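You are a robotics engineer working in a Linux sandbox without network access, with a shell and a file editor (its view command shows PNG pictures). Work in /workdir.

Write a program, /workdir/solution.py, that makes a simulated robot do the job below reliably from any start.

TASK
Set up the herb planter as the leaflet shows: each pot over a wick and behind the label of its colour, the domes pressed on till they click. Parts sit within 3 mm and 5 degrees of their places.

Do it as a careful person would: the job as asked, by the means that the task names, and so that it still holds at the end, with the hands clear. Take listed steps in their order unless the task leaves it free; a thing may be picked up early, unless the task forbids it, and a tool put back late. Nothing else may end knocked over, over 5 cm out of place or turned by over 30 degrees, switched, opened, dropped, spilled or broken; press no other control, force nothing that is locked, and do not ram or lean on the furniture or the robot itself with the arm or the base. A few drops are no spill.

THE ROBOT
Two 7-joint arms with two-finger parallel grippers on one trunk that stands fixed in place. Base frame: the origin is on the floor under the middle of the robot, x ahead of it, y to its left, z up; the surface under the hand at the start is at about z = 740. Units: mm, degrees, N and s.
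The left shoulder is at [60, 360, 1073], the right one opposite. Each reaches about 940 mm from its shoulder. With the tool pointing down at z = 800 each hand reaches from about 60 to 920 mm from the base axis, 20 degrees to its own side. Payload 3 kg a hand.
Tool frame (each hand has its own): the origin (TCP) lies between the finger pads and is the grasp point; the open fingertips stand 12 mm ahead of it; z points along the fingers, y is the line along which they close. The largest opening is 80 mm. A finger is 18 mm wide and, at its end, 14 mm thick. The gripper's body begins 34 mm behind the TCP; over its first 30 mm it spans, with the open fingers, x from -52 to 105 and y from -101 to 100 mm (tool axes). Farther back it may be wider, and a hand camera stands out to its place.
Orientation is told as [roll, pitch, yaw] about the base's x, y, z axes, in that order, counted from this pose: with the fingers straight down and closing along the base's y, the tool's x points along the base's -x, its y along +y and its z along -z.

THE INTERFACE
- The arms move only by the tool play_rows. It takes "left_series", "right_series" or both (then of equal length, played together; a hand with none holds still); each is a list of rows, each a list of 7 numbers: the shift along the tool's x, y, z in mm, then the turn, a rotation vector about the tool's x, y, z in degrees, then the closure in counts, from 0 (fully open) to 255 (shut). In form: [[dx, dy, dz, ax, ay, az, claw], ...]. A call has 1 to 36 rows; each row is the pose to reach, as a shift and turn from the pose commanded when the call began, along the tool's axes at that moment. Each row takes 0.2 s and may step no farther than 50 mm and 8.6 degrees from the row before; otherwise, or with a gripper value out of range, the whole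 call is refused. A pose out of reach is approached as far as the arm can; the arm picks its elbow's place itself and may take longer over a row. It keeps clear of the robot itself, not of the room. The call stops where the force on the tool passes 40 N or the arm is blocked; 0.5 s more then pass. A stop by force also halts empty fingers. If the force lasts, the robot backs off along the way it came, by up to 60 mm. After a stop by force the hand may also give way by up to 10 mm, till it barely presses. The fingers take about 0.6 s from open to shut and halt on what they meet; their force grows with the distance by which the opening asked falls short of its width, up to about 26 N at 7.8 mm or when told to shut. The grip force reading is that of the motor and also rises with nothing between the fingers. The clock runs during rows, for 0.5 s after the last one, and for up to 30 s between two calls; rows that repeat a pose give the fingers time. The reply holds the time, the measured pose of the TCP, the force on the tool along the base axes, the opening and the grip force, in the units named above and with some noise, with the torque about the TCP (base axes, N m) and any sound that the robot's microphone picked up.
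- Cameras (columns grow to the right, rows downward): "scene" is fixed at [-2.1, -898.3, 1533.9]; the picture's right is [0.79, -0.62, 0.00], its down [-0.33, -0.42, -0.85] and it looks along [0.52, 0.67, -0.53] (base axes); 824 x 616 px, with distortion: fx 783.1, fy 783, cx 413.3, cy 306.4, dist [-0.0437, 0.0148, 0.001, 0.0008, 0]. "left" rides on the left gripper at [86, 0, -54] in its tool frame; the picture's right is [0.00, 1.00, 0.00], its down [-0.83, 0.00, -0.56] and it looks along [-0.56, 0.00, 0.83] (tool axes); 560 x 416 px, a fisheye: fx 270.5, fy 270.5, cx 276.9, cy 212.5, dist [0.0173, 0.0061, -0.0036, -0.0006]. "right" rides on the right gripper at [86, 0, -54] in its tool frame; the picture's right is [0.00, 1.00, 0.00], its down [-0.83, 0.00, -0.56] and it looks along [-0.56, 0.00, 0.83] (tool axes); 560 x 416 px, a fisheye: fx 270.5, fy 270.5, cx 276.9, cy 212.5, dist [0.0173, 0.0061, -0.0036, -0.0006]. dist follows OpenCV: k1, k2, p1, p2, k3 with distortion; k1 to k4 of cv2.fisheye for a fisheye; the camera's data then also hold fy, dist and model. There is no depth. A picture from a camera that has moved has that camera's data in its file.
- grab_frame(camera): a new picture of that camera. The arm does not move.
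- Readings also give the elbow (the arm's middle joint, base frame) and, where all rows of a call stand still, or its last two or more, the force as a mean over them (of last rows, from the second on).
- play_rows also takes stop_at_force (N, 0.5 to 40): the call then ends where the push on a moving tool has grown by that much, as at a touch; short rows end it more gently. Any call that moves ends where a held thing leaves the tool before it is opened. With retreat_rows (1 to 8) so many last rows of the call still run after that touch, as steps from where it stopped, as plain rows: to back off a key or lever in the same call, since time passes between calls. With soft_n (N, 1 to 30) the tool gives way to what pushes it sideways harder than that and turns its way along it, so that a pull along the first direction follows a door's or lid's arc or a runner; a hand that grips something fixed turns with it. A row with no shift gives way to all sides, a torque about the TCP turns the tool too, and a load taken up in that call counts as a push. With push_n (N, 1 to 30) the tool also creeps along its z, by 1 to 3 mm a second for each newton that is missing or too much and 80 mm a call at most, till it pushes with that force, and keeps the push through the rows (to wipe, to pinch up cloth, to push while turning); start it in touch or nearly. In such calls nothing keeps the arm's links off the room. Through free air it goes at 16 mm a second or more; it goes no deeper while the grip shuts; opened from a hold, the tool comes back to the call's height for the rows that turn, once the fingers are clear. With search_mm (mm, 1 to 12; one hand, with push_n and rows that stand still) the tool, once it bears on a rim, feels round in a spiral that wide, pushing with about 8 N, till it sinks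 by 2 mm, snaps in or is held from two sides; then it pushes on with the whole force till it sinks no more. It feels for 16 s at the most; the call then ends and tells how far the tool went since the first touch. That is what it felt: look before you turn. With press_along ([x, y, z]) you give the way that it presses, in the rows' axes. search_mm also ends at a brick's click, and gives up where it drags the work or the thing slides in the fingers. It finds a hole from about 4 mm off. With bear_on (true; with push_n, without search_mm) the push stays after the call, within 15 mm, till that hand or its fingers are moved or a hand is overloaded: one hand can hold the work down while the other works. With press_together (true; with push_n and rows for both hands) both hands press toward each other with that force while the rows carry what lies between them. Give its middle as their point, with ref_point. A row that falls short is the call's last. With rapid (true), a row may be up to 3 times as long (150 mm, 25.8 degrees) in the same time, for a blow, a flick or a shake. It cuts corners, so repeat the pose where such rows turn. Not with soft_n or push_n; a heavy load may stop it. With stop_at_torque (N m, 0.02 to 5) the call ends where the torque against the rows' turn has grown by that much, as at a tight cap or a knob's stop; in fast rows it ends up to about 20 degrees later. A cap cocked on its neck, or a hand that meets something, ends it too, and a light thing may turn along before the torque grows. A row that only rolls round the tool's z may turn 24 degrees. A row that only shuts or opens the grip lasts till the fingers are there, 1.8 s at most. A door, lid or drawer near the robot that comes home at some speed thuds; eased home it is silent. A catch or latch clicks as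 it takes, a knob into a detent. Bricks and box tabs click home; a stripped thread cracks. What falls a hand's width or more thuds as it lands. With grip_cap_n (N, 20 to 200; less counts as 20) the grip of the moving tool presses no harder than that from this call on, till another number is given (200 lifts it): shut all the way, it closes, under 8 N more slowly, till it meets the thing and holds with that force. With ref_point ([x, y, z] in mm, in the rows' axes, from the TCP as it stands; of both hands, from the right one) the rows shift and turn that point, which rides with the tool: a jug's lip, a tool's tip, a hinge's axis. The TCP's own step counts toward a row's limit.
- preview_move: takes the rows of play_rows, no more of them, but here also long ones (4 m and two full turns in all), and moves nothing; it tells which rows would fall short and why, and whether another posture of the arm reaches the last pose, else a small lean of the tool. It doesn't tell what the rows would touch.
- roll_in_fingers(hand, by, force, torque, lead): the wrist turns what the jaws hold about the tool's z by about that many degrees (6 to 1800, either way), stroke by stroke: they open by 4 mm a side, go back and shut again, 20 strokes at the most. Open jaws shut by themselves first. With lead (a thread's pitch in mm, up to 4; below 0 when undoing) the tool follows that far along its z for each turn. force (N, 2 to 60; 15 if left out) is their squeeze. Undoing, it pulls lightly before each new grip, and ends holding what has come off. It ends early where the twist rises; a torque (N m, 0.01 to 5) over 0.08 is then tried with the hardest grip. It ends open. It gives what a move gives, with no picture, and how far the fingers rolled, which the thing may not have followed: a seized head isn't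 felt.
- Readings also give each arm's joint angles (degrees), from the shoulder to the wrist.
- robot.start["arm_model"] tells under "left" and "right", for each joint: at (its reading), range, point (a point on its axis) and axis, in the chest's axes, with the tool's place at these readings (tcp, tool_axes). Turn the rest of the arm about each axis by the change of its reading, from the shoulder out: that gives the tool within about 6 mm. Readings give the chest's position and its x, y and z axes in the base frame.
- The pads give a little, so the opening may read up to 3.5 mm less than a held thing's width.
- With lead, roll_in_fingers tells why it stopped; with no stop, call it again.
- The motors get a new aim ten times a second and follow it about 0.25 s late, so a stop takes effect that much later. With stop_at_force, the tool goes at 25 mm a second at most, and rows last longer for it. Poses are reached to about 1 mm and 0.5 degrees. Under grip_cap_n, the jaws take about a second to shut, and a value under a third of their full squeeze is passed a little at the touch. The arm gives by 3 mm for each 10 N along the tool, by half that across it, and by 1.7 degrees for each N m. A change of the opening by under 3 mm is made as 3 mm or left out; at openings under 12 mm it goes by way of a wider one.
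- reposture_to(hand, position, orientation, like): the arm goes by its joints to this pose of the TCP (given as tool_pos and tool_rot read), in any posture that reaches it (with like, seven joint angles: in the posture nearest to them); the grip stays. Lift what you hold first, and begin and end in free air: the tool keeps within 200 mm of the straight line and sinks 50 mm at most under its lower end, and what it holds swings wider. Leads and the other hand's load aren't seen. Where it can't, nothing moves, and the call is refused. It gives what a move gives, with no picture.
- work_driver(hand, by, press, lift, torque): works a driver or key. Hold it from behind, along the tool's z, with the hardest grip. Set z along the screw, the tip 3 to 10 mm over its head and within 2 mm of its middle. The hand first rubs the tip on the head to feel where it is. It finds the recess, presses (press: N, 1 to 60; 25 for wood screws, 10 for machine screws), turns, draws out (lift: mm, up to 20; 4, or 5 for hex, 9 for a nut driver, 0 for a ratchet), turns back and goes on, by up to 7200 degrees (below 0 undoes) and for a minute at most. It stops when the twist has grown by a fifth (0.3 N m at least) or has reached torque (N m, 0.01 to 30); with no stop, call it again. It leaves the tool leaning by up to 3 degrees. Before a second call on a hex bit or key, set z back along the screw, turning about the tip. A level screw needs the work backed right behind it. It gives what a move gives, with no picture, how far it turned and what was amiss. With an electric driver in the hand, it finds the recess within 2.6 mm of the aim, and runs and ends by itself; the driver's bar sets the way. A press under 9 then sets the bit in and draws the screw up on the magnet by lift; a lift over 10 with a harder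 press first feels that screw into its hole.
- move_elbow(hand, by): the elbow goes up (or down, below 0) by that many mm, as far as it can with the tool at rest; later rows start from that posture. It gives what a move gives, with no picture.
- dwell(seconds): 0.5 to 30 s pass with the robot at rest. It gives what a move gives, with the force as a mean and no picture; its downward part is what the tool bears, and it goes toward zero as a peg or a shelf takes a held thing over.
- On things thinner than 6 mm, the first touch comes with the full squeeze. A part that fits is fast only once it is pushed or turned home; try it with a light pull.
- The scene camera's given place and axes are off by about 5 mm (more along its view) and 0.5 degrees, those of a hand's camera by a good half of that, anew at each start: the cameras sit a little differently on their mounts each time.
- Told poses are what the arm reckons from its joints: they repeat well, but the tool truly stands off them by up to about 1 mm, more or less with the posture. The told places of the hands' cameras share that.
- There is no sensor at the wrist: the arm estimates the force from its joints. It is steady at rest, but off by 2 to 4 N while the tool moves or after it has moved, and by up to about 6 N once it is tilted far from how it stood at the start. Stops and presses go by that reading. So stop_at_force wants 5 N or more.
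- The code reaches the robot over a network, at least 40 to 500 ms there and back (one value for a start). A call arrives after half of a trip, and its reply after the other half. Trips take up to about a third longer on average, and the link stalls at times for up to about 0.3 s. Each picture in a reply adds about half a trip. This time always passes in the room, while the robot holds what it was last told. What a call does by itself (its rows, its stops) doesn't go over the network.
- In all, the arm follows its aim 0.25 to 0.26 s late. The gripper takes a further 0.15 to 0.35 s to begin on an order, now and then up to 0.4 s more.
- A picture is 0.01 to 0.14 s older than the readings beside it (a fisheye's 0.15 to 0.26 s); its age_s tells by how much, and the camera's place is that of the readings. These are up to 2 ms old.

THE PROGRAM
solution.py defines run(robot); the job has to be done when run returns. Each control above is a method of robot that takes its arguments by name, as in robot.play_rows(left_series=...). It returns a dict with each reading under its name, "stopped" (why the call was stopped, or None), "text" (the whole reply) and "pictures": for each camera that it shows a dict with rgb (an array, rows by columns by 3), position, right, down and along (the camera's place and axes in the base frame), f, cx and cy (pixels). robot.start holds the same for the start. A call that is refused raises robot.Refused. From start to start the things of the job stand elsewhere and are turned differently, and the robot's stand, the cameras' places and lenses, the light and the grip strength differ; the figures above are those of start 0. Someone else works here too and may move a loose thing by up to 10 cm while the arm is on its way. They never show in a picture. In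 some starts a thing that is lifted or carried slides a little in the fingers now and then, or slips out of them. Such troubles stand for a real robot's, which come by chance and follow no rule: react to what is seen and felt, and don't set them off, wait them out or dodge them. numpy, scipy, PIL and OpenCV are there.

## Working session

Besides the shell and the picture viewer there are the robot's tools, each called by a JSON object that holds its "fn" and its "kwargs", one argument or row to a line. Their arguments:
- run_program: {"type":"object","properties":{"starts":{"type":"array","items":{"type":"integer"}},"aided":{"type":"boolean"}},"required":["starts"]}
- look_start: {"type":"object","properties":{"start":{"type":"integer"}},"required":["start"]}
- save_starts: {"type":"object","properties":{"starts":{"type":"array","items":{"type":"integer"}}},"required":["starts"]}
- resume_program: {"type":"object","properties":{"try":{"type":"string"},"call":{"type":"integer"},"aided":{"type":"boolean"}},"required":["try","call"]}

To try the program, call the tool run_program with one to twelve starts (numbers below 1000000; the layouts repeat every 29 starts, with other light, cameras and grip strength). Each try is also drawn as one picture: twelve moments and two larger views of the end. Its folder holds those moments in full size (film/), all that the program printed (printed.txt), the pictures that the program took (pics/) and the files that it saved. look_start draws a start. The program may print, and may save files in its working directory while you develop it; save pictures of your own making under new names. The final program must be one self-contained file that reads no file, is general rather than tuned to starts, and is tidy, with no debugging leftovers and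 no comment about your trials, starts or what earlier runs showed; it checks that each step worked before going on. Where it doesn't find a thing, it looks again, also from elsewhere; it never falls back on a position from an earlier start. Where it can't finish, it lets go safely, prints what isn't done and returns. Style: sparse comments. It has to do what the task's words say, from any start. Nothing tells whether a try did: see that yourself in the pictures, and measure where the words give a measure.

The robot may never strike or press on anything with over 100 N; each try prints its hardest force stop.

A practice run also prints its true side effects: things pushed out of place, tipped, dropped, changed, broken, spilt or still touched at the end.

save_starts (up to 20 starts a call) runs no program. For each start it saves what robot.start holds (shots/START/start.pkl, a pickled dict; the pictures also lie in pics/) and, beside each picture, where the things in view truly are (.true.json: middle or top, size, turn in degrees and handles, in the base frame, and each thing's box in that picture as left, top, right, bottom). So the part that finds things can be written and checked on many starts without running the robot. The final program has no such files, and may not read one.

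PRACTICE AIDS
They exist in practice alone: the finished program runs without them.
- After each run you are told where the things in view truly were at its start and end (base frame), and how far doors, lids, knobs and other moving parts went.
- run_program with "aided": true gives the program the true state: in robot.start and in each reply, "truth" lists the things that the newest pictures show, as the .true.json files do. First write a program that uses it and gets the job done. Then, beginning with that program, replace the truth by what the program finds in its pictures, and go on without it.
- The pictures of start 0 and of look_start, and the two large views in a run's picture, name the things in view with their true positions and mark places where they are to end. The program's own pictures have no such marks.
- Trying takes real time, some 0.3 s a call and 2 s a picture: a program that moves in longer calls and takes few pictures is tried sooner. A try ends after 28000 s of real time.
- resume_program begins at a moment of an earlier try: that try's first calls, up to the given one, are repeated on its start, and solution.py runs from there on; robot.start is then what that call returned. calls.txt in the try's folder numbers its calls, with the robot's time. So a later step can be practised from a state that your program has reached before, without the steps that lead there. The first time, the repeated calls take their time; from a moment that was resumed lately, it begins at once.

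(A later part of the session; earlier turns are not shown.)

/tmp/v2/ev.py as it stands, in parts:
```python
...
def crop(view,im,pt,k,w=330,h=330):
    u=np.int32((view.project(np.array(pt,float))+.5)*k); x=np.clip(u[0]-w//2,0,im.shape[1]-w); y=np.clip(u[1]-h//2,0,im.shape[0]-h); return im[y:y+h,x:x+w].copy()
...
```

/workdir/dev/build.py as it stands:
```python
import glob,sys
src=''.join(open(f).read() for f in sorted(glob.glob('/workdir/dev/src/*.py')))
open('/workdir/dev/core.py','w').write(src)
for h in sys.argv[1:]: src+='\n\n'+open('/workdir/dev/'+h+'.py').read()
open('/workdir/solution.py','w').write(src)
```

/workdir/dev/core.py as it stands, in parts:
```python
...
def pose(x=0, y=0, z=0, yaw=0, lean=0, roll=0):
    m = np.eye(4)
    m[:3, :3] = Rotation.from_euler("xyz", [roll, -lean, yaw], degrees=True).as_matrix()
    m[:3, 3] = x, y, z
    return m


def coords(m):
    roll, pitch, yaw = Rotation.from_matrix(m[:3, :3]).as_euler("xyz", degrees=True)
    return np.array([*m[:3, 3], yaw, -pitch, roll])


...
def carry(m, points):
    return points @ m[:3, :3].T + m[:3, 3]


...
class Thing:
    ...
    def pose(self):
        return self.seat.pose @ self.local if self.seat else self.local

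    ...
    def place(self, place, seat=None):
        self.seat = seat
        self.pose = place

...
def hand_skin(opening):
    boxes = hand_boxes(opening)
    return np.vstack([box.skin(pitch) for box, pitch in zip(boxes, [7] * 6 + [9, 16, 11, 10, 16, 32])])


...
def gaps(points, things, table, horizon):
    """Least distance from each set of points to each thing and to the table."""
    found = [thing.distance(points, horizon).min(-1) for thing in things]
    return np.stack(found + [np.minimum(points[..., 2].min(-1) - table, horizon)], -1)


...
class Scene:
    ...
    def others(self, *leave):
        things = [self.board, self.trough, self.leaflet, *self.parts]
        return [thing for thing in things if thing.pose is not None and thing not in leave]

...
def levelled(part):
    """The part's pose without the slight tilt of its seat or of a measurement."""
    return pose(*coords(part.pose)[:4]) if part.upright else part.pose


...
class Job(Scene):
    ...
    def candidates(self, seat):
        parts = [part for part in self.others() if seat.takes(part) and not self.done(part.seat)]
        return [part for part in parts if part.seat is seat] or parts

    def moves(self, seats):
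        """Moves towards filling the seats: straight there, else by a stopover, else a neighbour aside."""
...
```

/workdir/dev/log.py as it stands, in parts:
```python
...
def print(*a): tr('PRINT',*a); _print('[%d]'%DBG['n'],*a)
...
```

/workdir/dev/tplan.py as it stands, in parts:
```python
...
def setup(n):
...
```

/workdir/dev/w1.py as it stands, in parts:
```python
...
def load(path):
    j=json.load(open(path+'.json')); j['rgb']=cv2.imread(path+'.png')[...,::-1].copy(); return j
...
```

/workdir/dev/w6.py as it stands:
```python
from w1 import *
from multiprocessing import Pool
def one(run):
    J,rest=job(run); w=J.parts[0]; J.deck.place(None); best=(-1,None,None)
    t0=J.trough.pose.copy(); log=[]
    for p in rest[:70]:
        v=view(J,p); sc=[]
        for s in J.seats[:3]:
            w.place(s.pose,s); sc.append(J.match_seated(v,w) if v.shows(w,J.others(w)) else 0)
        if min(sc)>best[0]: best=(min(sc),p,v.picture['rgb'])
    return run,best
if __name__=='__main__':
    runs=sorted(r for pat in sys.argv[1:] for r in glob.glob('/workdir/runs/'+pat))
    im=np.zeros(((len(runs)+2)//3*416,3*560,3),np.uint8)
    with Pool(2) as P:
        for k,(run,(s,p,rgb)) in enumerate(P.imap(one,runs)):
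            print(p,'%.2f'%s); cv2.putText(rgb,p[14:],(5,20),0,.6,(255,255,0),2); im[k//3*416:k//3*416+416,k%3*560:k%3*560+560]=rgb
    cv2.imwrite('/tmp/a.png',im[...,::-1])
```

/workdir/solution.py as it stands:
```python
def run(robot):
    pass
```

{"fn": "resume_program", "kwargs": {
  "try": "034_start3047",
  "call": 241
}}

```text
start 3047: the program ran to its end; ended at 479 s after 0 calls; force stops 0; side effects: none; picture: runs/038_start3047/film.png
truly, at the start (base frame, mm): wick stick middle [825.0, 160.0, 778.0], turned -90.0 degrees; wick stick middle [825.0, 222.0, 778.0], turned -90.0 degrees; wick stick middle [825.0, 284.0, 778.0], turned -90.0 degrees; oak deck middle [640.0, -45.0, 758.0], turned -90.0 degrees; orange herb pot middle [680.0, 275.0, 794.0], turned -90.0 degrees; blue herb pot middle [730.0, 175.0, 794.0], turned -90.0 degrees; yellow herb pot middle [630.0, 180.0, 794.0], turned -90.0 degrees; basil label middle [825.0, -317.0, 777.0], turned -90.0 degrees; thyme label middle [825.0, -389.0, 777.0], turned -90.0 degrees; parsley label middle [825.0, -245.0, 777.0], turned -90.0 degrees; level float middle [601.0, -489.0, 750.0], turned 46.0 degrees; clear dome middle [617.0, -275.0, 780.0], turned -141.0 degrees; clear dome middle [730.0, -265.0, 780.0], turned -90.0 degrees; clear dome middle [645.0, -375.0, 780.0], turned 41.0 degrees; herb planter board middle [720.0, -45.0, 758.0], turned -90.0 degrees; planter trough middle [790.0, -45.0, 781.0], turned -90.0 degrees
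truly, at the end (base frame, mm): oak deck middle [788.0, -46.0, 811.0], turned -90.0 degrees; orange herb pot middle [801.0, 50.0, 820.0], turned -109.0 degrees; blue herb pot middle [802.0, -27.0, 820.0], turned -100.0 degrees; yellow herb pot middle [802.0, -101.0, 820.0], turned -108.0 degrees; basil label middle [825.0, -317.0, 777.0], turned -90.0 degrees; thyme label middle [825.0, -389.0, 777.0], turned -90.0 degrees; parsley label middle [825.0, -245.0, 777.0], turned -90.0 degrees; level float middle [601.0, -489.0, 750.0], turned 46.0 degrees; clear dome middle [802.0, -101.0, 865.0], turned -129.0 degrees; clear dome middle [802.0, -27.0, 865.0], turned -70.0 degrees; clear dome middle [801.0, 50.0, 865.0], turned 81.0 degrees; planter trough middle [788.0, -45.0, 781.0], turned -90.0 degrees; herb planter board middle [720.0, -45.0, 758.0], turned -90.0 degrees; herb planter leaflet middle [1050.0, -82.0, 873.0], turned -75.0 degrees
```

```bash
cd /workdir; python3 dev/build.py; cmp solution.py dev/solution_034.py && echo restored
```

```text
restored
```

{"fn": "run_program", "kwargs": {
  "starts": [3070,3073,3080,3056,3060,3066,3062]
}}

```text
start 3070: the program ran to its end; ended at 560 s after 297 calls; force stops 0; side effects: none; picture: runs/039_start3070/film.png
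truly, at the start (base frame, mm): wick stick middle [675.0, 260.0, 778.0], turned -90.0 degrees; wick stick middle [675.0, 322.0, 778.0], turned -90.0 degrees; wick stick middle [675.0, 384.0, 778.0], turned -90.0 degrees; oak deck middle [473.0, 66.0, 758.0], turned 103.0 degrees; orange herb pot middle [511.0, 365.0, 794.0], turned -82.0 degrees; blue herb pot middle [580.0, 275.0, 794.0], turned -90.0 degrees; yellow herb pot middle [480.0, 280.0, 794.0], turned -90.0 degrees; basil label middle [675.0, -217.0, 777.0], turned -90.0 degrees; thyme label middle [675.0, -289.0, 777.0], turned -90.0 degrees; parsley label middle [675.0, -145.0, 777.0], turned -90.0 degrees; level float middle [480.0, -387.0, 750.0], turned 5.0 degrees; clear dome middle [480.0, -165.0, 780.0], turned -90.0 degrees; clear dome middle [564.0, -150.0, 780.0], turned -66.0 degrees; clear dome middle [482.0, -246.0, 780.0], turned 110.0 degrees; planter trough middle [640.0, 55.0, 781.0], turned -90.0 degrees; herb planter board middle [570.0, 55.0, 758.0], turned -90.0 degrees
truly, at the end (base frame, mm): oak deck middle [641.0, 54.0, 811.0], turned -90.0 degrees; orange herb pot middle [655.0, 150.0, 820.0], turned -101.0 degrees; blue herb pot middle [655.0, 74.0, 820.0], turned -110.0 degrees; yellow herb pot middle [655.0, -2.0, 820.0], turned -109.0 degrees; basil label middle [603.0, 149.0, 820.0], turned -90.0 degrees; thyme label middle [603.0, 75.0, 820.0], turned -90.0 degrees; parsley label middle [603.0, -1.0, 820.0], turned -89.0 degrees; level float middle [656.0, -62.0, 810.0], turned 172.0 degrees; clear dome middle [655.0, -2.0, 865.0], turned -79.0 degrees; clear dome middle [655.0, 150.0, 865.0], turned -35.0 degrees; clear dome middle [655.0, 74.0, 865.0], turned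 130.0 degrees
The planter is set up.

start 3073: the program ran to its end; ended at 635 s after 339 calls; force stops 0; side effects: none; picture: runs/039_start3073/film.png
truly, at the start (base frame, mm): wick stick middle [725.0, 160.0, 778.0], turned -90.0 degrees; wick stick middle [725.0, 222.0, 778.0], turned -90.0 degrees; wick stick middle [725.0, 284.0, 778.0], turned -90.0 degrees; oak deck middle [540.0, -45.0, 758.0], turned -90.0 degrees; orange herb pot middle [580.0, 275.0, 794.0], turned -90.0 degrees; blue herb pot middle [625.0, 156.0, 794.0], turned 101.0 degrees; yellow herb pot middle [530.0, 180.0, 794.0], turned -90.0 degrees; basil label middle [725.0, -317.0, 777.0], turned -90.0 degrees; thyme label middle [725.0, -389.0, 777.0], turned -90.0 degrees; parsley label middle [725.0, -245.0, 777.0], turned -90.0 degrees; level float middle [500.0, -487.0, 750.0], turned 175.0 degrees; clear dome middle [512.0, -251.0, 780.0], turned -162.0 degrees; clear dome middle [630.0, -265.0, 780.0], turned -90.0 degrees; clear dome middle [510.0, -383.0, 780.0], turned -67.0 degrees; planter trough middle [690.0, -45.0, 781.0], turned -90.0 degrees; herb planter board middle [620.0, -45.0, 758.0], turned -90.0 degrees
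truly, at the end (base frame, mm): oak deck middle [690.0, -45.0, 811.0], turned -90.0 degrees; orange herb pot middle [704.0, 50.0, 820.0], turned -110.0 degrees; blue herb pot middle [704.0, -24.0, 820.0], turned 96.0 degrees; yellow herb pot middle [705.0, -100.0, 820.0], turned -120.0 degrees; basil label middle [651.0, 50.0, 820.0], turned -90.0 degrees; thyme label middle [652.0, -24.0, 820.0], turned -90.0 degrees; parsley label middle [652.0, -100.0, 820.0], turned -90.0 degrees; level float middle [706.0, -161.0, 810.0], turned -64.0 degrees; clear dome middle [705.0, -100.0, 865.0], turned -140.0 degrees; clear dome middle [704.0, 50.0, 865.0], turned -70.0 degrees; clear dome middle [704.0, -24.0, 865.0], turned -36.0 degrees
Trying again: the left hand did not get there (stopped in row 5 (left hand): the held thing left the tool; the commanded pose is now the measured one)
Trying again: the left hand did not get there (stopped in row 10 (left hand): the held thing left the tool; the commanded pose is now the measured one)
Trying again: the dome has moved
The planter is set up.

start 3080: the program ran to its end; ended at 607 s after 349 calls; force stops 0; side effects: none; picture: runs/039_start3080/film.png
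truly, at the start (base frame, mm): wick stick middle [675.0, 160.0, 778.0], turned -90.0 degrees; wick stick middle [675.0, 222.0, 778.0], turned -90.0 degrees; wick stick middle [675.0, 284.0, 778.0], turned -90.0 degrees; oak deck middle [443.0, -74.0, 758.0], turned -94.0 degrees; orange herb pot middle [530.0, 275.0, 794.0], turned -90.0 degrees; blue herb pot middle [580.0, 175.0, 794.0], turned -90.0 degrees; yellow herb pot middle [480.0, 180.0, 794.0], turned -90.0 degrees; basil label middle [675.0, -317.0, 777.0], turned -90.0 degrees; thyme label middle [675.0, -389.0, 777.0], turned -90.0 degrees; parsley label middle [675.0, -245.0, 777.0], turned -90.0 degrees; level float middle [762.0, -263.0, 750.0], turned -96.0 degrees; clear dome middle [480.0, -265.0, 780.0], turned -90.0 degrees; clear dome middle [580.0, -265.0, 780.0], turned -90.0 degrees; clear dome middle [480.0, -365.0, 780.0], turned -90.0 degrees; herb planter board middle [570.0, -45.0, 758.0], turned -90.0 degrees; planter trough middle [640.0, -45.0, 781.0], turned -90.0 degrees
truly, at the end (base frame, mm): oak deck middle [639.0, -48.0, 811.0], turned -90.0 degrees; orange herb pot middle [654.0, 47.0, 820.0], turned -109.0 degrees; blue herb pot middle [654.0, -29.0, 820.0], turned -109.0 degrees; yellow herb pot middle [654.0, -103.0, 820.0], turned -108.0 degrees; basil label middle [601.0, 47.0, 820.0], turned -90.0 degrees; thyme label middle [601.0, -28.0, 820.0], turned -90.0 degrees; parsley label middle [602.0, -103.0, 820.0], turned -89.0 degrees; level float middle [655.0, -163.0, 810.0], turned -31.0 degrees; clear dome middle [654.0, 47.0, 865.0], turned -69.0 degrees; clear dome middle [654.0, -103.0, 865.0], turned -79.0 degrees; clear dome middle [654.0, -29.0,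 865.0], turned -59.0 degrees
Trying again: no label can be brought to its place
The planter is set up.

start 3056: the program ran to its end; ended at 605 s after 294 calls; force stops 0; side effects: none; picture: runs/039_start3056/film.png
truly, at the start (base frame, mm): wick stick middle [625.0, 110.0, 778.0], turned -90.0 degrees; wick stick middle [625.0, 172.0, 778.0], turned -90.0 degrees; wick stick middle [625.0, 234.0, 778.0], turned -90.0 degrees; oak deck middle [440.0, -95.0, 758.0], turned -90.0 degrees; orange herb pot middle [480.0, 225.0, 794.0], turned -90.0 degrees; blue herb pot middle [531.0, 144.0, 794.0], turned -5.0 degrees; yellow herb pot middle [443.0, 145.0, 794.0], turned -11.0 degrees; basil label middle [625.0, -367.0, 777.0], turned -90.0 degrees; thyme label middle [625.0, -439.0, 777.0], turned -90.0 degrees; parsley label middle [625.0, -295.0, 777.0], turned -90.0 degrees; level float middle [397.0, -474.0, 792.0], turned -116.0 degrees; clear dome middle [430.0, -315.0, 780.0], turned -90.0 degrees; clear dome middle [530.0, -315.0, 780.0], turned -90.0 degrees; clear dome middle [443.0, -403.0, 780.0], turned -134.0 degrees; planter trough middle [590.0, -95.0, 781.0], turned -90.0 degrees; herb planter board middle [520.0, -95.0, 758.0], turned -90.0 degrees
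truly, at the end (base frame, mm): oak deck middle [590.0, -94.0, 811.0], turned -90.0 degrees; orange herb pot middle [606.0, 1.0, 820.0], turned -110.0 degrees; blue herb pot middle [604.0, -74.0, 820.0], turned -25.0 degrees; yellow herb pot middle [604.0, -149.0, 820.0], turned -41.0 degrees; basil label middle [553.0, 1.0, 820.0], turned -90.0 degrees; thyme label middle [552.0, -73.0, 820.0], turned -90.0 degrees; parsley label middle [551.0, -148.0, 820.0], turned -90.0 degrees; level float middle [604.0, -210.0, 810.0], turned -127.0 degrees; clear dome middle [604.0, -74.0, 865.0], turned -70.0 degrees; clear dome middle [604.0, -149.0, 865.0], turned -70.0 degrees; clear dome middle [606.0, 1.0, 865.0], turned -94.0 degrees; yellow t-shirt middle [828.0, 509.0, 773.0], its own corners (two of the hem, then the upper outer ends) [[813.0, 465.0, 741.0], [809.0, 520.0, 741.0], [809.0, 608.0, 741.0], [880.0, 463.0, 741.0]], the middle of its top edge [830.0, 538.0, 797.0], 19% lying open
The planter is set up.

start 3060: the program ran to its end; ended at 586 s after 303 calls; force stops 0; side effects: none; picture: runs/039_start3060/film.png
truly, at the start (base frame, mm): wick stick middle [775.0, 210.0, 778.0], turned -90.0 degrees; wick stick middle [775.0, 272.0, 778.0], turned -90.0 degrees; wick stick middle [775.0, 334.0, 778.0], turned -90.0 degrees; oak deck middle [590.0, 5.0, 758.0], turned -90.0 degrees; orange herb pot middle [630.0, 325.0, 794.0], turned -90.0 degrees; blue herb pot middle [700.0, 235.0, 794.0], turned 121.0 degrees; yellow herb pot middle [580.0, 230.0, 794.0], turned -90.0 degrees; basil label middle [775.0, -267.0, 777.0], turned -90.0 degrees; thyme label middle [775.0, -339.0, 777.0], turned -90.0 degrees; parsley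 label middle [775.0, -195.0, 777.0], turned -90.0 degrees; level float middle [794.0, -402.0, 781.0], turned -159.0 degrees; clear dome middle [580.0, -215.0, 780.0], turned -90.0 degrees; clear dome middle [680.0, -215.0, 780.0], turned -90.0 degrees; clear dome middle [595.0, -318.0, 780.0], turned 127.0 degrees; herb planter board middle [670.0, 5.0, 758.0], turned -90.0 degrees; planter trough middle [740.0, 5.0, 781.0], turned -90.0 degrees
truly, at the end (base frame, mm): oak deck middle [739.0, 4.0, 811.0], turned -90.0 degrees; orange herb pot middle [755.0, 100.0, 820.0], turned -110.0 degrees; blue herb pot middle [753.0, 23.0, 820.0], turned 100.0 degrees; yellow herb pot middle [754.0, -52.0, 820.0], turned -109.0 degrees; basil label middle [701.0, 100.0, 820.0], turned -90.0 degrees; thyme label middle [701.0, 24.0, 820.0], turned -90.0 degrees; parsley label middle [702.0, -51.0, 820.0], turned -90.0 degrees; level float middle [754.0, -112.0, 810.0], turned -168.0 degrees; clear dome middle [755.0, 100.0, 865.0], turned -55.0 degrees; clear dome middle [754.0, -52.0, 865.0], turned -79.0 degrees; clear dome middle [753.0, 23.0, 865.0], turned 138.0 degrees
Trying again: the dome has moved
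The planter is set up.

start 3066: the program ran to its end; ended at 561 s after 304 calls; force stops 0; side effects: none; picture: runs/039_start3066/film.png
truly, at the start (base frame, mm): wick stick middle [775.0, 110.0, 778.0], turned -90.0 degrees; wick stick middle [775.0, 172.0, 778.0], turned -90.0 degrees; wick stick middle [775.0, 234.0, 778.0], turned -90.0 degrees; oak deck middle [560.0, -122.0, 758.0], turned 103.0 degrees; orange herb pot middle [630.0, 225.0, 794.0], turned -90.0 degrees; blue herb pot middle [695.0, 138.0, 794.0], turned 70.0 degrees; yellow herb pot middle [580.0, 130.0, 794.0], turned -90.0 degrees; basil label middle [775.0, -367.0, 777.0], turned -90.0 degrees; thyme label middle [775.0, -439.0, 777.0], turned -90.0 degrees; parsley label middle [775.0, -295.0, 777.0], turned -90.0 degrees; level float middle [734.0, -313.0, 792.0], turned -158.0 degrees; clear dome middle [580.0, -315.0, 780.0], turned -90.0 degrees; clear dome middle [680.0, -315.0, 780.0], turned -90.0 degrees; clear dome middle [577.0, -401.0, 780.0], turned -116.0 degrees; herb planter board middle [670.0, -95.0, 758.0], turned -90.0 degrees
truly, at the end (base frame, mm): oak deck middle [740.0, -97.0, 811.0], turned -90.0 degrees; orange herb pot middle [754.0, -2.0, 820.0], turned -110.0 degrees; blue herb pot middle [754.0, -77.0, 820.0], turned 60.0 degrees; yellow herb pot middle [756.0, -153.0, 820.0], turned -120.0 degrees; basil label middle [702.0, -1.0, 820.0], turned -90.0 degrees; thyme label middle [702.0, -77.0, 820.0], turned -90.0 degrees; parsley label middle [703.0, -152.0, 820.0], turned -90.0 degrees; level float middle [755.0, -213.0, 810.0], turned 173.0 degrees; clear dome middle [756.0, -153.0, 865.0], turned -80.0 degrees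; clear dome middle [754.0, -77.0, 865.0], turned -75.0 degrees; clear dome middle [754.0, -2.0, 865.0], turned -87.0 degrees
The planter is set up.

start 3062: the program ran to its end; ended at 633 s after 312 calls; force stops 0; side effects: none; picture: runs/039_start3062/film.png
truly, at the start (base frame, mm): wick stick middle [625.0, 210.0, 778.0], turned -90.0 degrees; wick stick middle [625.0, 272.0, 778.0], turned -90.0 degrees; wick stick middle [625.0, 334.0, 778.0], turned -90.0 degrees; oak deck middle [440.0, 5.0, 758.0], turned -90.0 degrees; orange herb pot middle [480.0, 325.0, 794.0], turned -90.0 degrees; blue herb pot middle [532.0, 202.0, 794.0], turned 119.0 degrees; yellow herb pot middle [430.0, 230.0, 794.0], turned -90.0 degrees; basil label middle [625.0, -267.0, 777.0], turned -90.0 degrees; thyme label middle [625.0, -339.0, 777.0], turned -90.0 degrees; parsley label middle [625.0, -195.0, 777.0], turned -90.0 degrees; level float middle [658.0, -322.0, 792.0], turned 81.0 degrees; clear dome middle [421.0, -196.0, 780.0], turned -65.0 degrees; clear dome middle [530.0, -215.0, 780.0], turned -90.0 degrees; clear dome middle [431.0, -334.0, 780.0], turned -180.0 degrees; herb planter leaflet middle [846.0, 66.0, 873.0], turned -94.0 degrees; planter trough middle [590.0, 5.0, 781.0], turned -90.0 degrees
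truly, at the end (base frame, mm): oak deck middle [590.0, 4.0, 811.0], turned -90.0 degrees; orange herb pot middle [604.0, 98.0, 820.0], turned -110.0 degrees; blue herb pot middle [605.0, 23.0, 820.0], turned 109.0 degrees; yellow herb pot middle [605.0, -52.0, 820.0], turned -110.0 degrees; basil label middle [552.0, 99.0, 820.0], turned -90.0 degrees; thyme label middle [552.0, 24.0, 820.0], turned -90.0 degrees; parsley label middle [552.0, -51.0, 820.0], turned -90.0 degrees; level float middle [606.0, -112.0, 810.0], turned 51.0 degrees; clear dome middle [605.0, 23.0, 865.0], turned -53.0 degrees; clear dome middle [604.0, 98.0, 865.0], turned -66.0 degrees; clear dome middle [605.0, -52.0, 865.0], turned -149.0 degrees; yellow t-shirt middle [828.0, 609.0, 773.0], its own corners (two of the hem, then the upper outer ends) [[813.0, 565.0, 741.0], [809.0, 620.0, 741.0], [809.0, 708.0, 741.0], [880.0, 563.0, 741.0]], the middle of its top edge [830.0, 638.0, 797.0], 19% lying open
Trying again: the fingers closed to 0.0 mm on the dome
Trying again: the dome has moved
The planter is set up.
```

```bash
cd /workdir/dev; cmp ../solution.py solution_034.py && echo same; OMP_NUM_THREADS=1 python3 w6.py '039_*'; cd ..; python3 - <<'E'
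import glob,json,numpy as np
for run in ('runs/039_start3080','runs/039_start3062'):
    calls=[l.split() for l in open(run+'/calls.txt')]
    g=[c for c in calls if c[-1]=='grab_frame']
    pics=[p for p in sorted(glob.glob(run+'/pics/*.json')) if '000_' not in p]
    print('\n',run)
    for c,p in zip(g,pics):
        if int(c[0])>150 or '3080' in run and int(c[0])<45: print(c[0],c[1],p.split('/')[-1][:-5],*np.round(json.load(open(p))['position']).astype(int),end=' | ')
E
```

```text
same
/workdir/runs/039_start3056/pics/099_left 1.00
/workdir/runs/039_start3060/pics/095_left 0.92
/workdir/runs/039_start3062/pics/098_left 0.97
/workdir/runs/039_start3066/pics/104_left 0.78
/workdir/runs/039_start3070/pics/098_left 0.98
/workdir/runs/039_start3073/pics/098_left 0.92
/workdir/runs/039_start3080/pics/129_right 0.87

 runs/039_start3080
3 7.2 004_left 498 63 1059 | 5 13.3 007_left 557 139 954 | 7 18.0 009_left 524 -77 972 | 9 20.7 012_left 522 -30 939 | 12 29.5 016_right 493 -143 1054 | 14 34.2 019_right 544 -225 952 | 16 39.0 021_right 531 -6 969 | 18 41.6 024_right 522 -52 937 | 20 45.9 026_right 475 -331 1056 | 23 53.5 030_left 475 256 1056 | 26 59.5 034_right 586 -346 1056 | 29 81.6 038_left 589 284 907 | 34 89.7 044_left 588 284 924 | 36 94.9 047_left 580 -57 917 | 38 96.8 049_left 580 -57 898 | 44 105.7 056_left 580 -57 914 | 155 273.5 183_left 505 219 931 | 157 276.9 185_left 596 38 968 | 159 278.9 187_left 597 39 949 | 165 289.7 194_left 597 39 942 | 167 294.8 196_left 454 318 915 | 169 296.3 198_left 454 318 891 | 174 304.1 204_left 454 320 930 | 176 307.6 206_left 595 114 969 | 178 309.7 208_left 595 114 949 | 184 320.2 215_left 596 115 941 | 187 330.6 218_right 396 -277 915 | 189 332.3 220_right 395 -280 891 | 194 340.2 226_right 396 -280 930 | 196 345.1 228_right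 581 6 992 | 198 347.1 230_right 582 4 973 | 205 358.0 238_right 582 5 999 | 207 363.8 240_right 395 -365 915 | 209 365.4 242_right 394 -364 890 | 214 373.4 248_right 394 -364 931 | 216 378.5 250_right 579 -72 992 | 218 380.5 252_right 580 -72 972 | 225 391.1 259_right 581 -72 999 | 227 394.8 262_right 494 -279 915 | 229 396.4 264_right 495 -279 890 | 234 404.2 269_right 496 -280 930 | 236 407.8 271_right 574 -132 990 | 238 409.8 273_right 574 -133 972 | 245 420.5 281_right 572 -134 998 | 247 423.2 283_right 577 -317 898 | 252 431.8 288_right 577 -318 895 | 255 438.1 292_right 504 46 949 | 257 440.8 294_right 503 45 912 | 263 450.2 300_right 503 45 941 | 265 454.5 302_right 577 -388 898 | 270 463.0 308_right 577 -390 895 | 272 468.1 310_right 504 -30 947 | 274 470.8 312_right 504 -29 911 | 280 480.3 318_right 504 -30 941 | 282 483.1 320_right 568 -260 1006 | 285 490.1 324_right 762 -244 903 | 290 498.6 329_right 761 -243 920 | 292 502.3 331_right 687 -102 953 | 294 504.2 333_right 688 -102 934 | 300 513.5 339_right 687 -101 946 | 303 524.0 343_right 675 -253 866 | 305 525.6 345_right 675 -255 842 | 310 533.3 350_right 674 -255 881 | 313 540.3 353_right 386 -12 859 | 315 542.2 355_right 388 -12 842 | 321 550.4 362_right 387 -12 874 | 323 553.0 364_right 436 -12 898 | 325 554.6 366_right 436 -11 873 | 330 562.3 371_right 437 -12 913 | 332 567.3 373_right 626 -246 949 | 334 572.6 375_right 624 -245 848 | 340 585.2 382_right 626 -247 915 | 342 588.7 384_right 553 -191 1005 | 345 595.8 387_left 480 46 1006 | 348 602.9 390_right 475 -127 1005 | 
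 runs/039_start3062
151 308.4 182_left 540 153 949 | 157 320.8 189_left 540 153 941 | 160 332.3 192_right 447 -245 915 | 162 334.6 194_right 449 -246 890 | 167 343.6 200_right 449 -246 931 | 169 348.9 202_right 538 40 991 | 171 351.4 204_right 539 41 972 | 178 364.5 212_right 538 40 997 | 180 370.7 214_right 340 -228 914 | 182 372.9 216_right 340 -227 891 | 189 388.4 224_right 533 -21 1038 | 191 392.2 226_right 343 -335 915 | 194 401.0 230_right 533 -20 1038 | 196 404.0 232_right 395 -203 914 | 198 406.2 234_right 394 -204 891 | 203 415.4 239_right 394 -204 931 | 205 420.1 241_right 530 -22 990 | 207 422.8 244_right 530 -22 972 | 214 435.6 251_right 530 -21 997 | 216 440.7 253_right 346 -336 915 | 218 443.0 255_right 344 -336 891 | 223 452.3 261_right 345 -336 931 | 225 457.7 263_right 533 -96 991 | 227 460.3 265_right 532 -96 972 | 234 472.9 273_right 532 -96 997 | 236 476.5 275_right 524 -270 898 | 241 486.4 280_right 528 -268 894 | 244 493.5 283_right 455 96 949 | 246 496.9 286_right 456 97 912 | 252 508.0 292_right 455 98 941 | 254 512.9 294_right 526 -340 898 | 259 523.0 300_right 526 -339 886 | 261 528.7 302_right 453 23 946 | 263 532.2 304_right 453 24 904 | 269 543.5 310_right 452 23 939 | 271 547.8 312_right 524 -198 898 | 276 557.7 318_right 528 -196 895 | 278 561.8 320_right 456 -52 949 | 280 565.0 322_right 456 -53 912 | 286 576.4 328_right 454 -52 942 | 288 582.1 331_right 587 -282 930 | 290 584.3 333_right 587 -283 906 | 295 593.3 338_right 588 -283 945 | 297 597.3 340_right 566 -44 983 | 299 599.9 342_right 565 -43 964 | 305 612.4 348_right 566 -43 948 | 308 621.1 352_left 430 94 1006 | 311 628.9 355_right 430 -87 1006 | 
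```

View /tmp/a.png

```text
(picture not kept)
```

```bash
cd /workdir; python3 - <<'E'
from PIL import Image, ImageDraw
names=[('3062',n) for n in ('214_right','216_right','224_right','226_right','230_right','232_right')]+[('3080',n) for n in ('318_right','320_right','324_right','329_right','333_right','339_right')]
W,H=560,416
im=Image.new('RGB',(W*3,H*4))
for k,(r,n) in enumerate(names):
    p=Image.open(f'runs/039_start{r}/pics/{n}.png').convert('RGB')
    ImageDraw.Draw(p).text((4,4),r+' '+n,fill=(255,255,0))
    im.paste(p,((k%3)*W,(k//3)*H))
im.crop((0,0,W*3,H*2)).save('/tmp/a.png'); im.crop((0,H*2,W*3,H*4)).save('/tmp/b.png')
E
```

```text
(no output)
```

View /tmp/a.png

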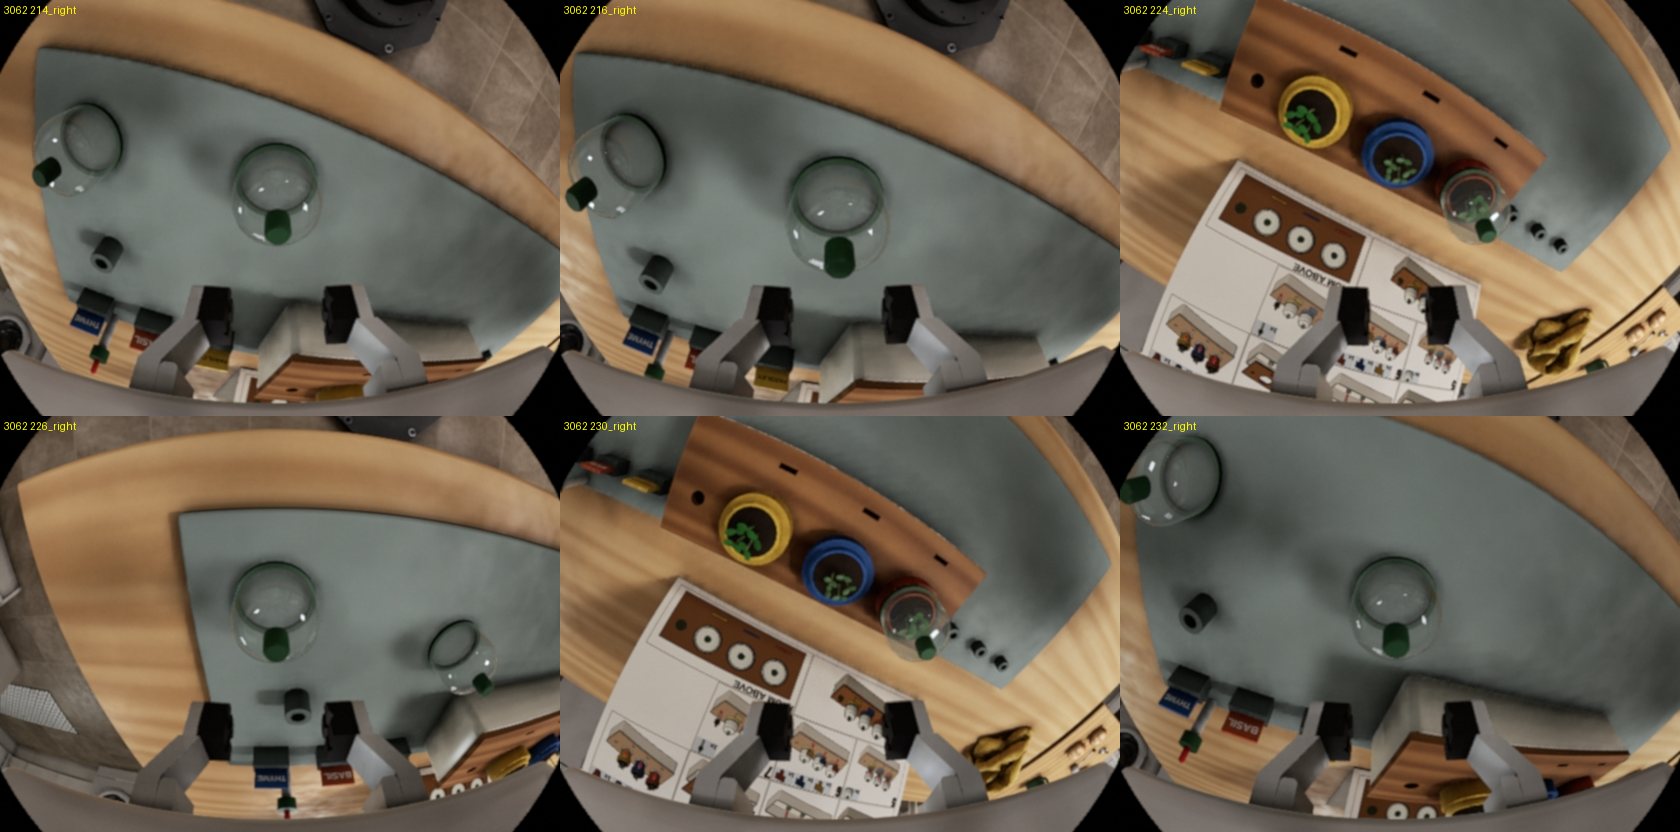

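View /tmp/b.png

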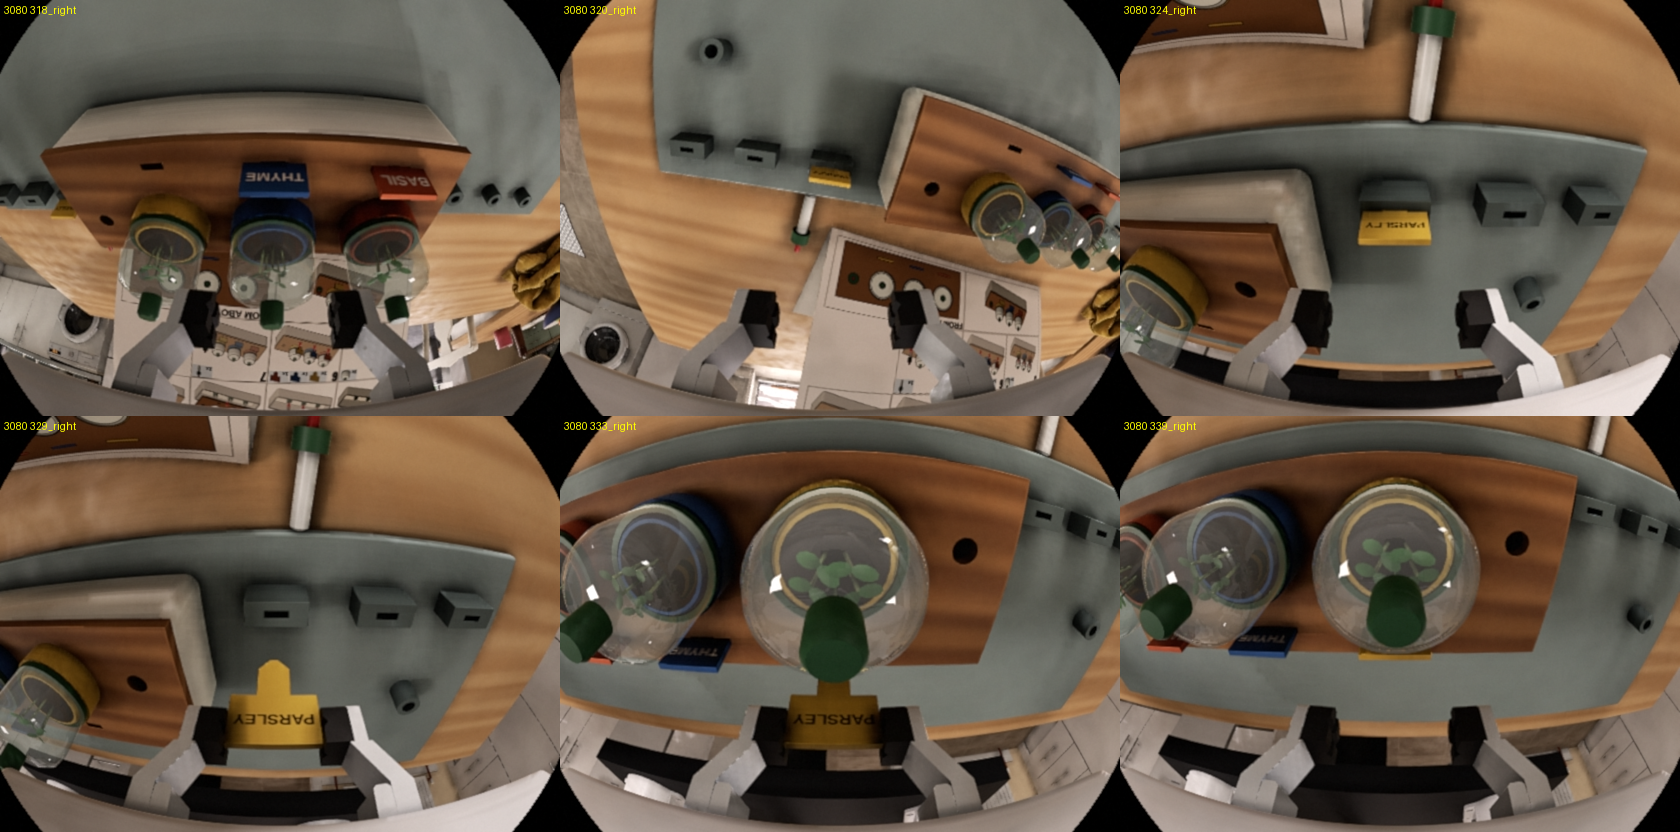

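```bash
cd /workdir/dev; cat src/40_plan.py; head -20 ev.py
```

```text
# ---------------------------------------------------------------- choosing a hand and a grip

RELEASE = 9


@dataclass
class Plan:
    cost: float
    arm: Arm
    grip: Grip
    hand: np.ndarray  # in the part's frame
    goal: np.ndarray


@dataclass
class Stroke:
    cost: float
    arm: Arm
    hand: np.ndarray
    sink: float  # how far the hand goes on after its first touch
    shift: np.ndarray


def strain(arm, hand):
    stretch = max(arm.stretch(hand), arm.stretch(raised(hand, 100)))
    twist = arm.twist(hand)
    if stretch > arm.REACH or abs(twist + 45 * arm.side) > 150:
        return np.inf
    lean = angle(hand[:3, 2], UP)
    across = max(0, -arm.side * hand[1, 3] - 80)
    misses = sum(norm(step_of(inv(missed) @ hand)) < 15 for missed in arm.misses)
    return ((max(0, stretch - 660) / 25) ** 2 + (twist / 90) ** 2 + (lean / 25) ** 2 + (across / 80) ** 2
            + 4 * misses)


def efforts(arms, hands, skin, things, table):
    """How hard each pose of the hand is for each arm, by its reach and by what is in the way."""
    cost = np.array([[strain(arm, hand) for hand in hands] for arm in arms])
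    able = np.isfinite(cost).any(0)
    if able.any():
        room = gaps(np.array([carry(hand, skin) for hand in hands[able]]), things, table, 14)
        cost[:, able] += np.where(room.min(-1) < 1, np.inf, (((14 - room) / 6) ** 2).sum(-1))
        wrists = np.array([[[arm.wrist(hand)] for hand in hands] for arm in arms])
        cost[gaps(wrists, things, table, 70).min(-1) < 70] = np.inf
    return cost


def plans(arms, part, start, goal, things, table):
    """Ways to take the part from start to goal with one grip, the best first."""
    shape, found = part.shape, []
    fallen = not part.at(start).upright
    turns = np.array([pose(yaw=yaw) for yaw in range(0, 360, 10 if shape.spins else 180)])
    twins = [np.eye(4), shape.twin] if fallen and shape.twin is not None else [np.eye(4)]
    grips = shape.grips if fallen else [shape.grip]
    askew, steep = 0.12 if shape.spins else 0.35, 0.42 if fallen else 0.57
    for (rank, grip), twin in product(enumerate(grips), twins):
        skins = hand_skin(grip.opening), hand_skin(grip.width + RELEASE)
        height = min(carry(at, np.array(grip.point))[2] - part.at(at).foot for at in (start @ twin, goal))
        for lean in range(-180, 180, 5):
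            # A part that lies flat is taken with the very corner of the fingertips.
            across, _, upward = pose(lean=lean)[0, :3]
            rise = max(0, 12 * abs(upward) + 9 * abs(across) + 2 - height) * fallen
            holds = pose(*grip.point) @ turns @ pose(np.sign(upward) * rise, lean=lean)
            ends = start @ twin @ holds, goal @ holds
            level = [np.flatnonzero((np.abs(hands[:, 2, 1]) < askew) & (hands[:, 2, 2] > steep)) for hands in ends]
            if not all(map(len, level)):
                continue
            picks = efforts(arms, ends[0][level[0]], skins[0], things + [part.at(start)], table)
            if np.isinf(picks).all():
                continue
            puts = efforts(arms, ends[1][level[1]], skins[1], things + [part.at(goal)], table)
            for arm, pick, put in zip(arms, picks, puts):
                twists = ([arm.twist(hand) for hand in hands[able]] for hands, able in zip(ends, level))
                total = pick[:, None] + put + np.abs(np.subtract.outer(*twists)) / 120 + 2 * rank
                if not shape.spins:
                    total[np.not_equal.outer(*level)] = np.inf
                i, j = np.unravel_index(total.argmin(), total.shape)
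                if np.isfinite(total[i, j]):
                    hand = twin @ holds[level[0][i]]
                    found.append(Plan(total[i, j], arm, grip, hand, ends[1][level[1][j]] @ inv(hand)))
    return sorted(found, key=lambda plan: plan.cost)


def strokes(arms, part, shift, things, table):
    """Ways for the shut fingertips to shift a part, from behind it or pressed on its top."""
    skin, fingers = carry(part.pose, part.shape.skin), hand_skin(0)
    top = skin[skin[:, 2] > skin[:, 2].max() - 1].mean(0)
    behind = np.r_[part.middle[:2], part.foot + 1.5] - np.outer(np.arange(8, 90, 3), shift / norm(shift))
    for yaw, lean in product(range(0, 360, 30), range(-45, 46, 15)):
        turned = pose(yaw=yaw, lean=lean)
        tips = carry(turned, fingers[fingers[:, 2] < 0])
        turned = pose(*-tips[tips[:, 2] < tips[:, 2].min() + 1].mean(0)) @ turned
        clear = part.distance(carry(turned, fingers) + behind[:, None], 9).min(1) > 3
        for point, sink in ((behind[clear.argmax()], -1.5), (top + 1.5 * UP, 3)):
            hands = np.array([pose(*point + share * shift) @ turned for share in spread(0, 1, 20 / norm(shift))])
            costs = efforts(arms, hands[:1], fingers, things + [part], table)[:, 0]
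            if np.isfinite(costs).any():
                costs += efforts(arms, hands, fingers, things, table).max(1)
                yield from (Stroke(cost, arm, hands[0], sink, shift) for cost, arm in zip(costs, arms) if cost < np.inf)
import sys,json,pickle,time,glob; sys.path.insert(0,'/workdir/dev')
from core import *
exec(open('/workdir/dev/truth.py').read()); exec(open('/workdir/dev/draw.py').read())
np.set_printoptions(precision=1,suppress=True,linewidth=220)
class R: pass
_r=R(); _r.start=pickle.load(open('/workdir/shots/0/start.pkl','rb'))
RUNS=sorted(glob.glob('/workdir/runs/00[67]*/views.pkl'))
def views(run): return pickle.load(open(run if run.endswith('pkl') else f'/workdir/runs/{run}/views.pkl','rb'))
def mk(v,S=None,state=True):
    S=S or Job(_r); arm=S.arms[v['arm']=='right']
    arm.pose,arm.gap=v['pose'],v['gap']; arm.aim=arm.pose
    if state:
        arm.lens,arm.balance=v['lens'],v['balance']; arm.hold=v['hold']; arm.load=None if v['load'] is None else S.parts[v['load']]
        for t,(k,c,p,s) in zip([S.board,S.trough,S.leaflet]+S.parts,v['state']):
            t.place(p)
        for t,(k,c,p,s) in zip([S.board,S.trough,S.leaflet]+S.parts,v['state']):
            if s not in(None,-1) and p is not None: t.place(p,(S.holders+S.seats)[s])
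    p=dict(v['pic']); p['rgb']=cv2.imdecode(p['rgb'],1)
    return S,View(p,arm)
def TT(v,kind,colour=None): return [t for t in map(truth_thing,v['truth']) if t and t.kind==kind and colour in(None,t.colour)]
```

```bash
cd /workdir/dev; cat > y1.py <<'E'
from tplan import *
import warnings; warnings.simplefilter('ignore')
def state(n,shift):
    S=setup(n)
    for s in S.seats:
        if s.kind!='float' and not(s.kind=='label' and s.colour=='yellow'):
            p=S.candidates(s)[0]; p.place(s.pose,s); S.pressed.add(s)
    S.trough.pose=S.trough.pose@shift
    p=[p for p in S.parts if p.kind=='label' and p.colour=='yellow'][0]
    return S,p,[s for s in S.seats if s.kind=='label' and s.colour=='yellow'][0]
if __name__=='__main__':
  for n in (6,0,11):
    for dy in (0,-2,-3,-4,-5,-6,-8,-10,-14):
        S,p,seat=state(n,pose(y=dy)); m=next(S.moves([seat]),None); out=''
        if m:
            q=m[1]; h=levelled(p)@q.hand; th=S.others(p)
            g=gaps(carry(h,hand_skin(q.grip.opening)),th,S.table,14)
            out=f'{m[0]} {q.arm.name} cost {q.cost:.1f} yaw/lean {coords(h)[3:5]} open {q.grip.opening} '+' '.join(f'{t}:{x:.1f}' for t,x in zip(th,g) if x<14)
        print(n,dy,out or 'NO PLAN')
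E
python3 y1.py
```

```text
6 0 yellow label right cost 10.7 yaw/lean [ 0. 15.] open 50.5 board:10.1 trough:7.1 deck:3.9
6 -2 yellow label right cost 12.5 yaw/lean [ 0. 15.] open 50.5 board:10.1 trough:6.2 deck:1.9 yellow pot:12.1 dome:12.9
6 -3 yellow label right cost 17.2 yaw/lean [180.  -0.] open 50.5 board:11.7 trough:7.1 deck:1.1 yellow pot:11.1 dome:12.2
6 -4 NO PLAN
6 -5 NO PLAN
6 -6 NO PLAN
6 -8 NO PLAN
6 -10 NO PLAN
6 -14 NO PLAN
0 0 yellow label right cost 10.7 yaw/lean [ 0. 15.] open 50.5 board:10.1 trough:7.1 deck:3.9
0 -2 yellow label right cost 12.4 yaw/lean [ 0. 15.] open 50.5 board:10.1 trough:6.2 deck:1.9 yellow pot:12.1 dome:12.9
0 -3 yellow label right cost 18.8 yaw/lean [180.  -0.] open 50.5 board:11.7 trough:7.1 deck:1.1 yellow pot:11.1 dome:12.2
0 -4 NO PLAN
0 -5 NO PLAN
0 -6 NO PLAN
0 -8 NO PLAN
0 -10 NO PLAN
0 -14 NO PLAN
11 0 yellow label right cost 10.7 yaw/lean [ 0. 15.] open 50.5 board:10.1 trough:7.1 deck:3.9
11 -2 yellow label right cost 12.4 yaw/lean [ 0. 15.] open 50.5 board:10.1 trough:6.2 deck:1.9 yellow pot:12.1 dome:12.9
11 -3 yellow label right cost 17.5 yaw/lean [180.  -0.] open 50.5 board:11.7 trough:7.1 deck:1.1 yellow pot:11.1 dome:12.2
11 -4 NO PLAN
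11 -5 NO PLAN
11 -6 NO PLAN
11 -8 NO PLAN
11 -10 NO PLAN
11 -14 NO PLAN
```

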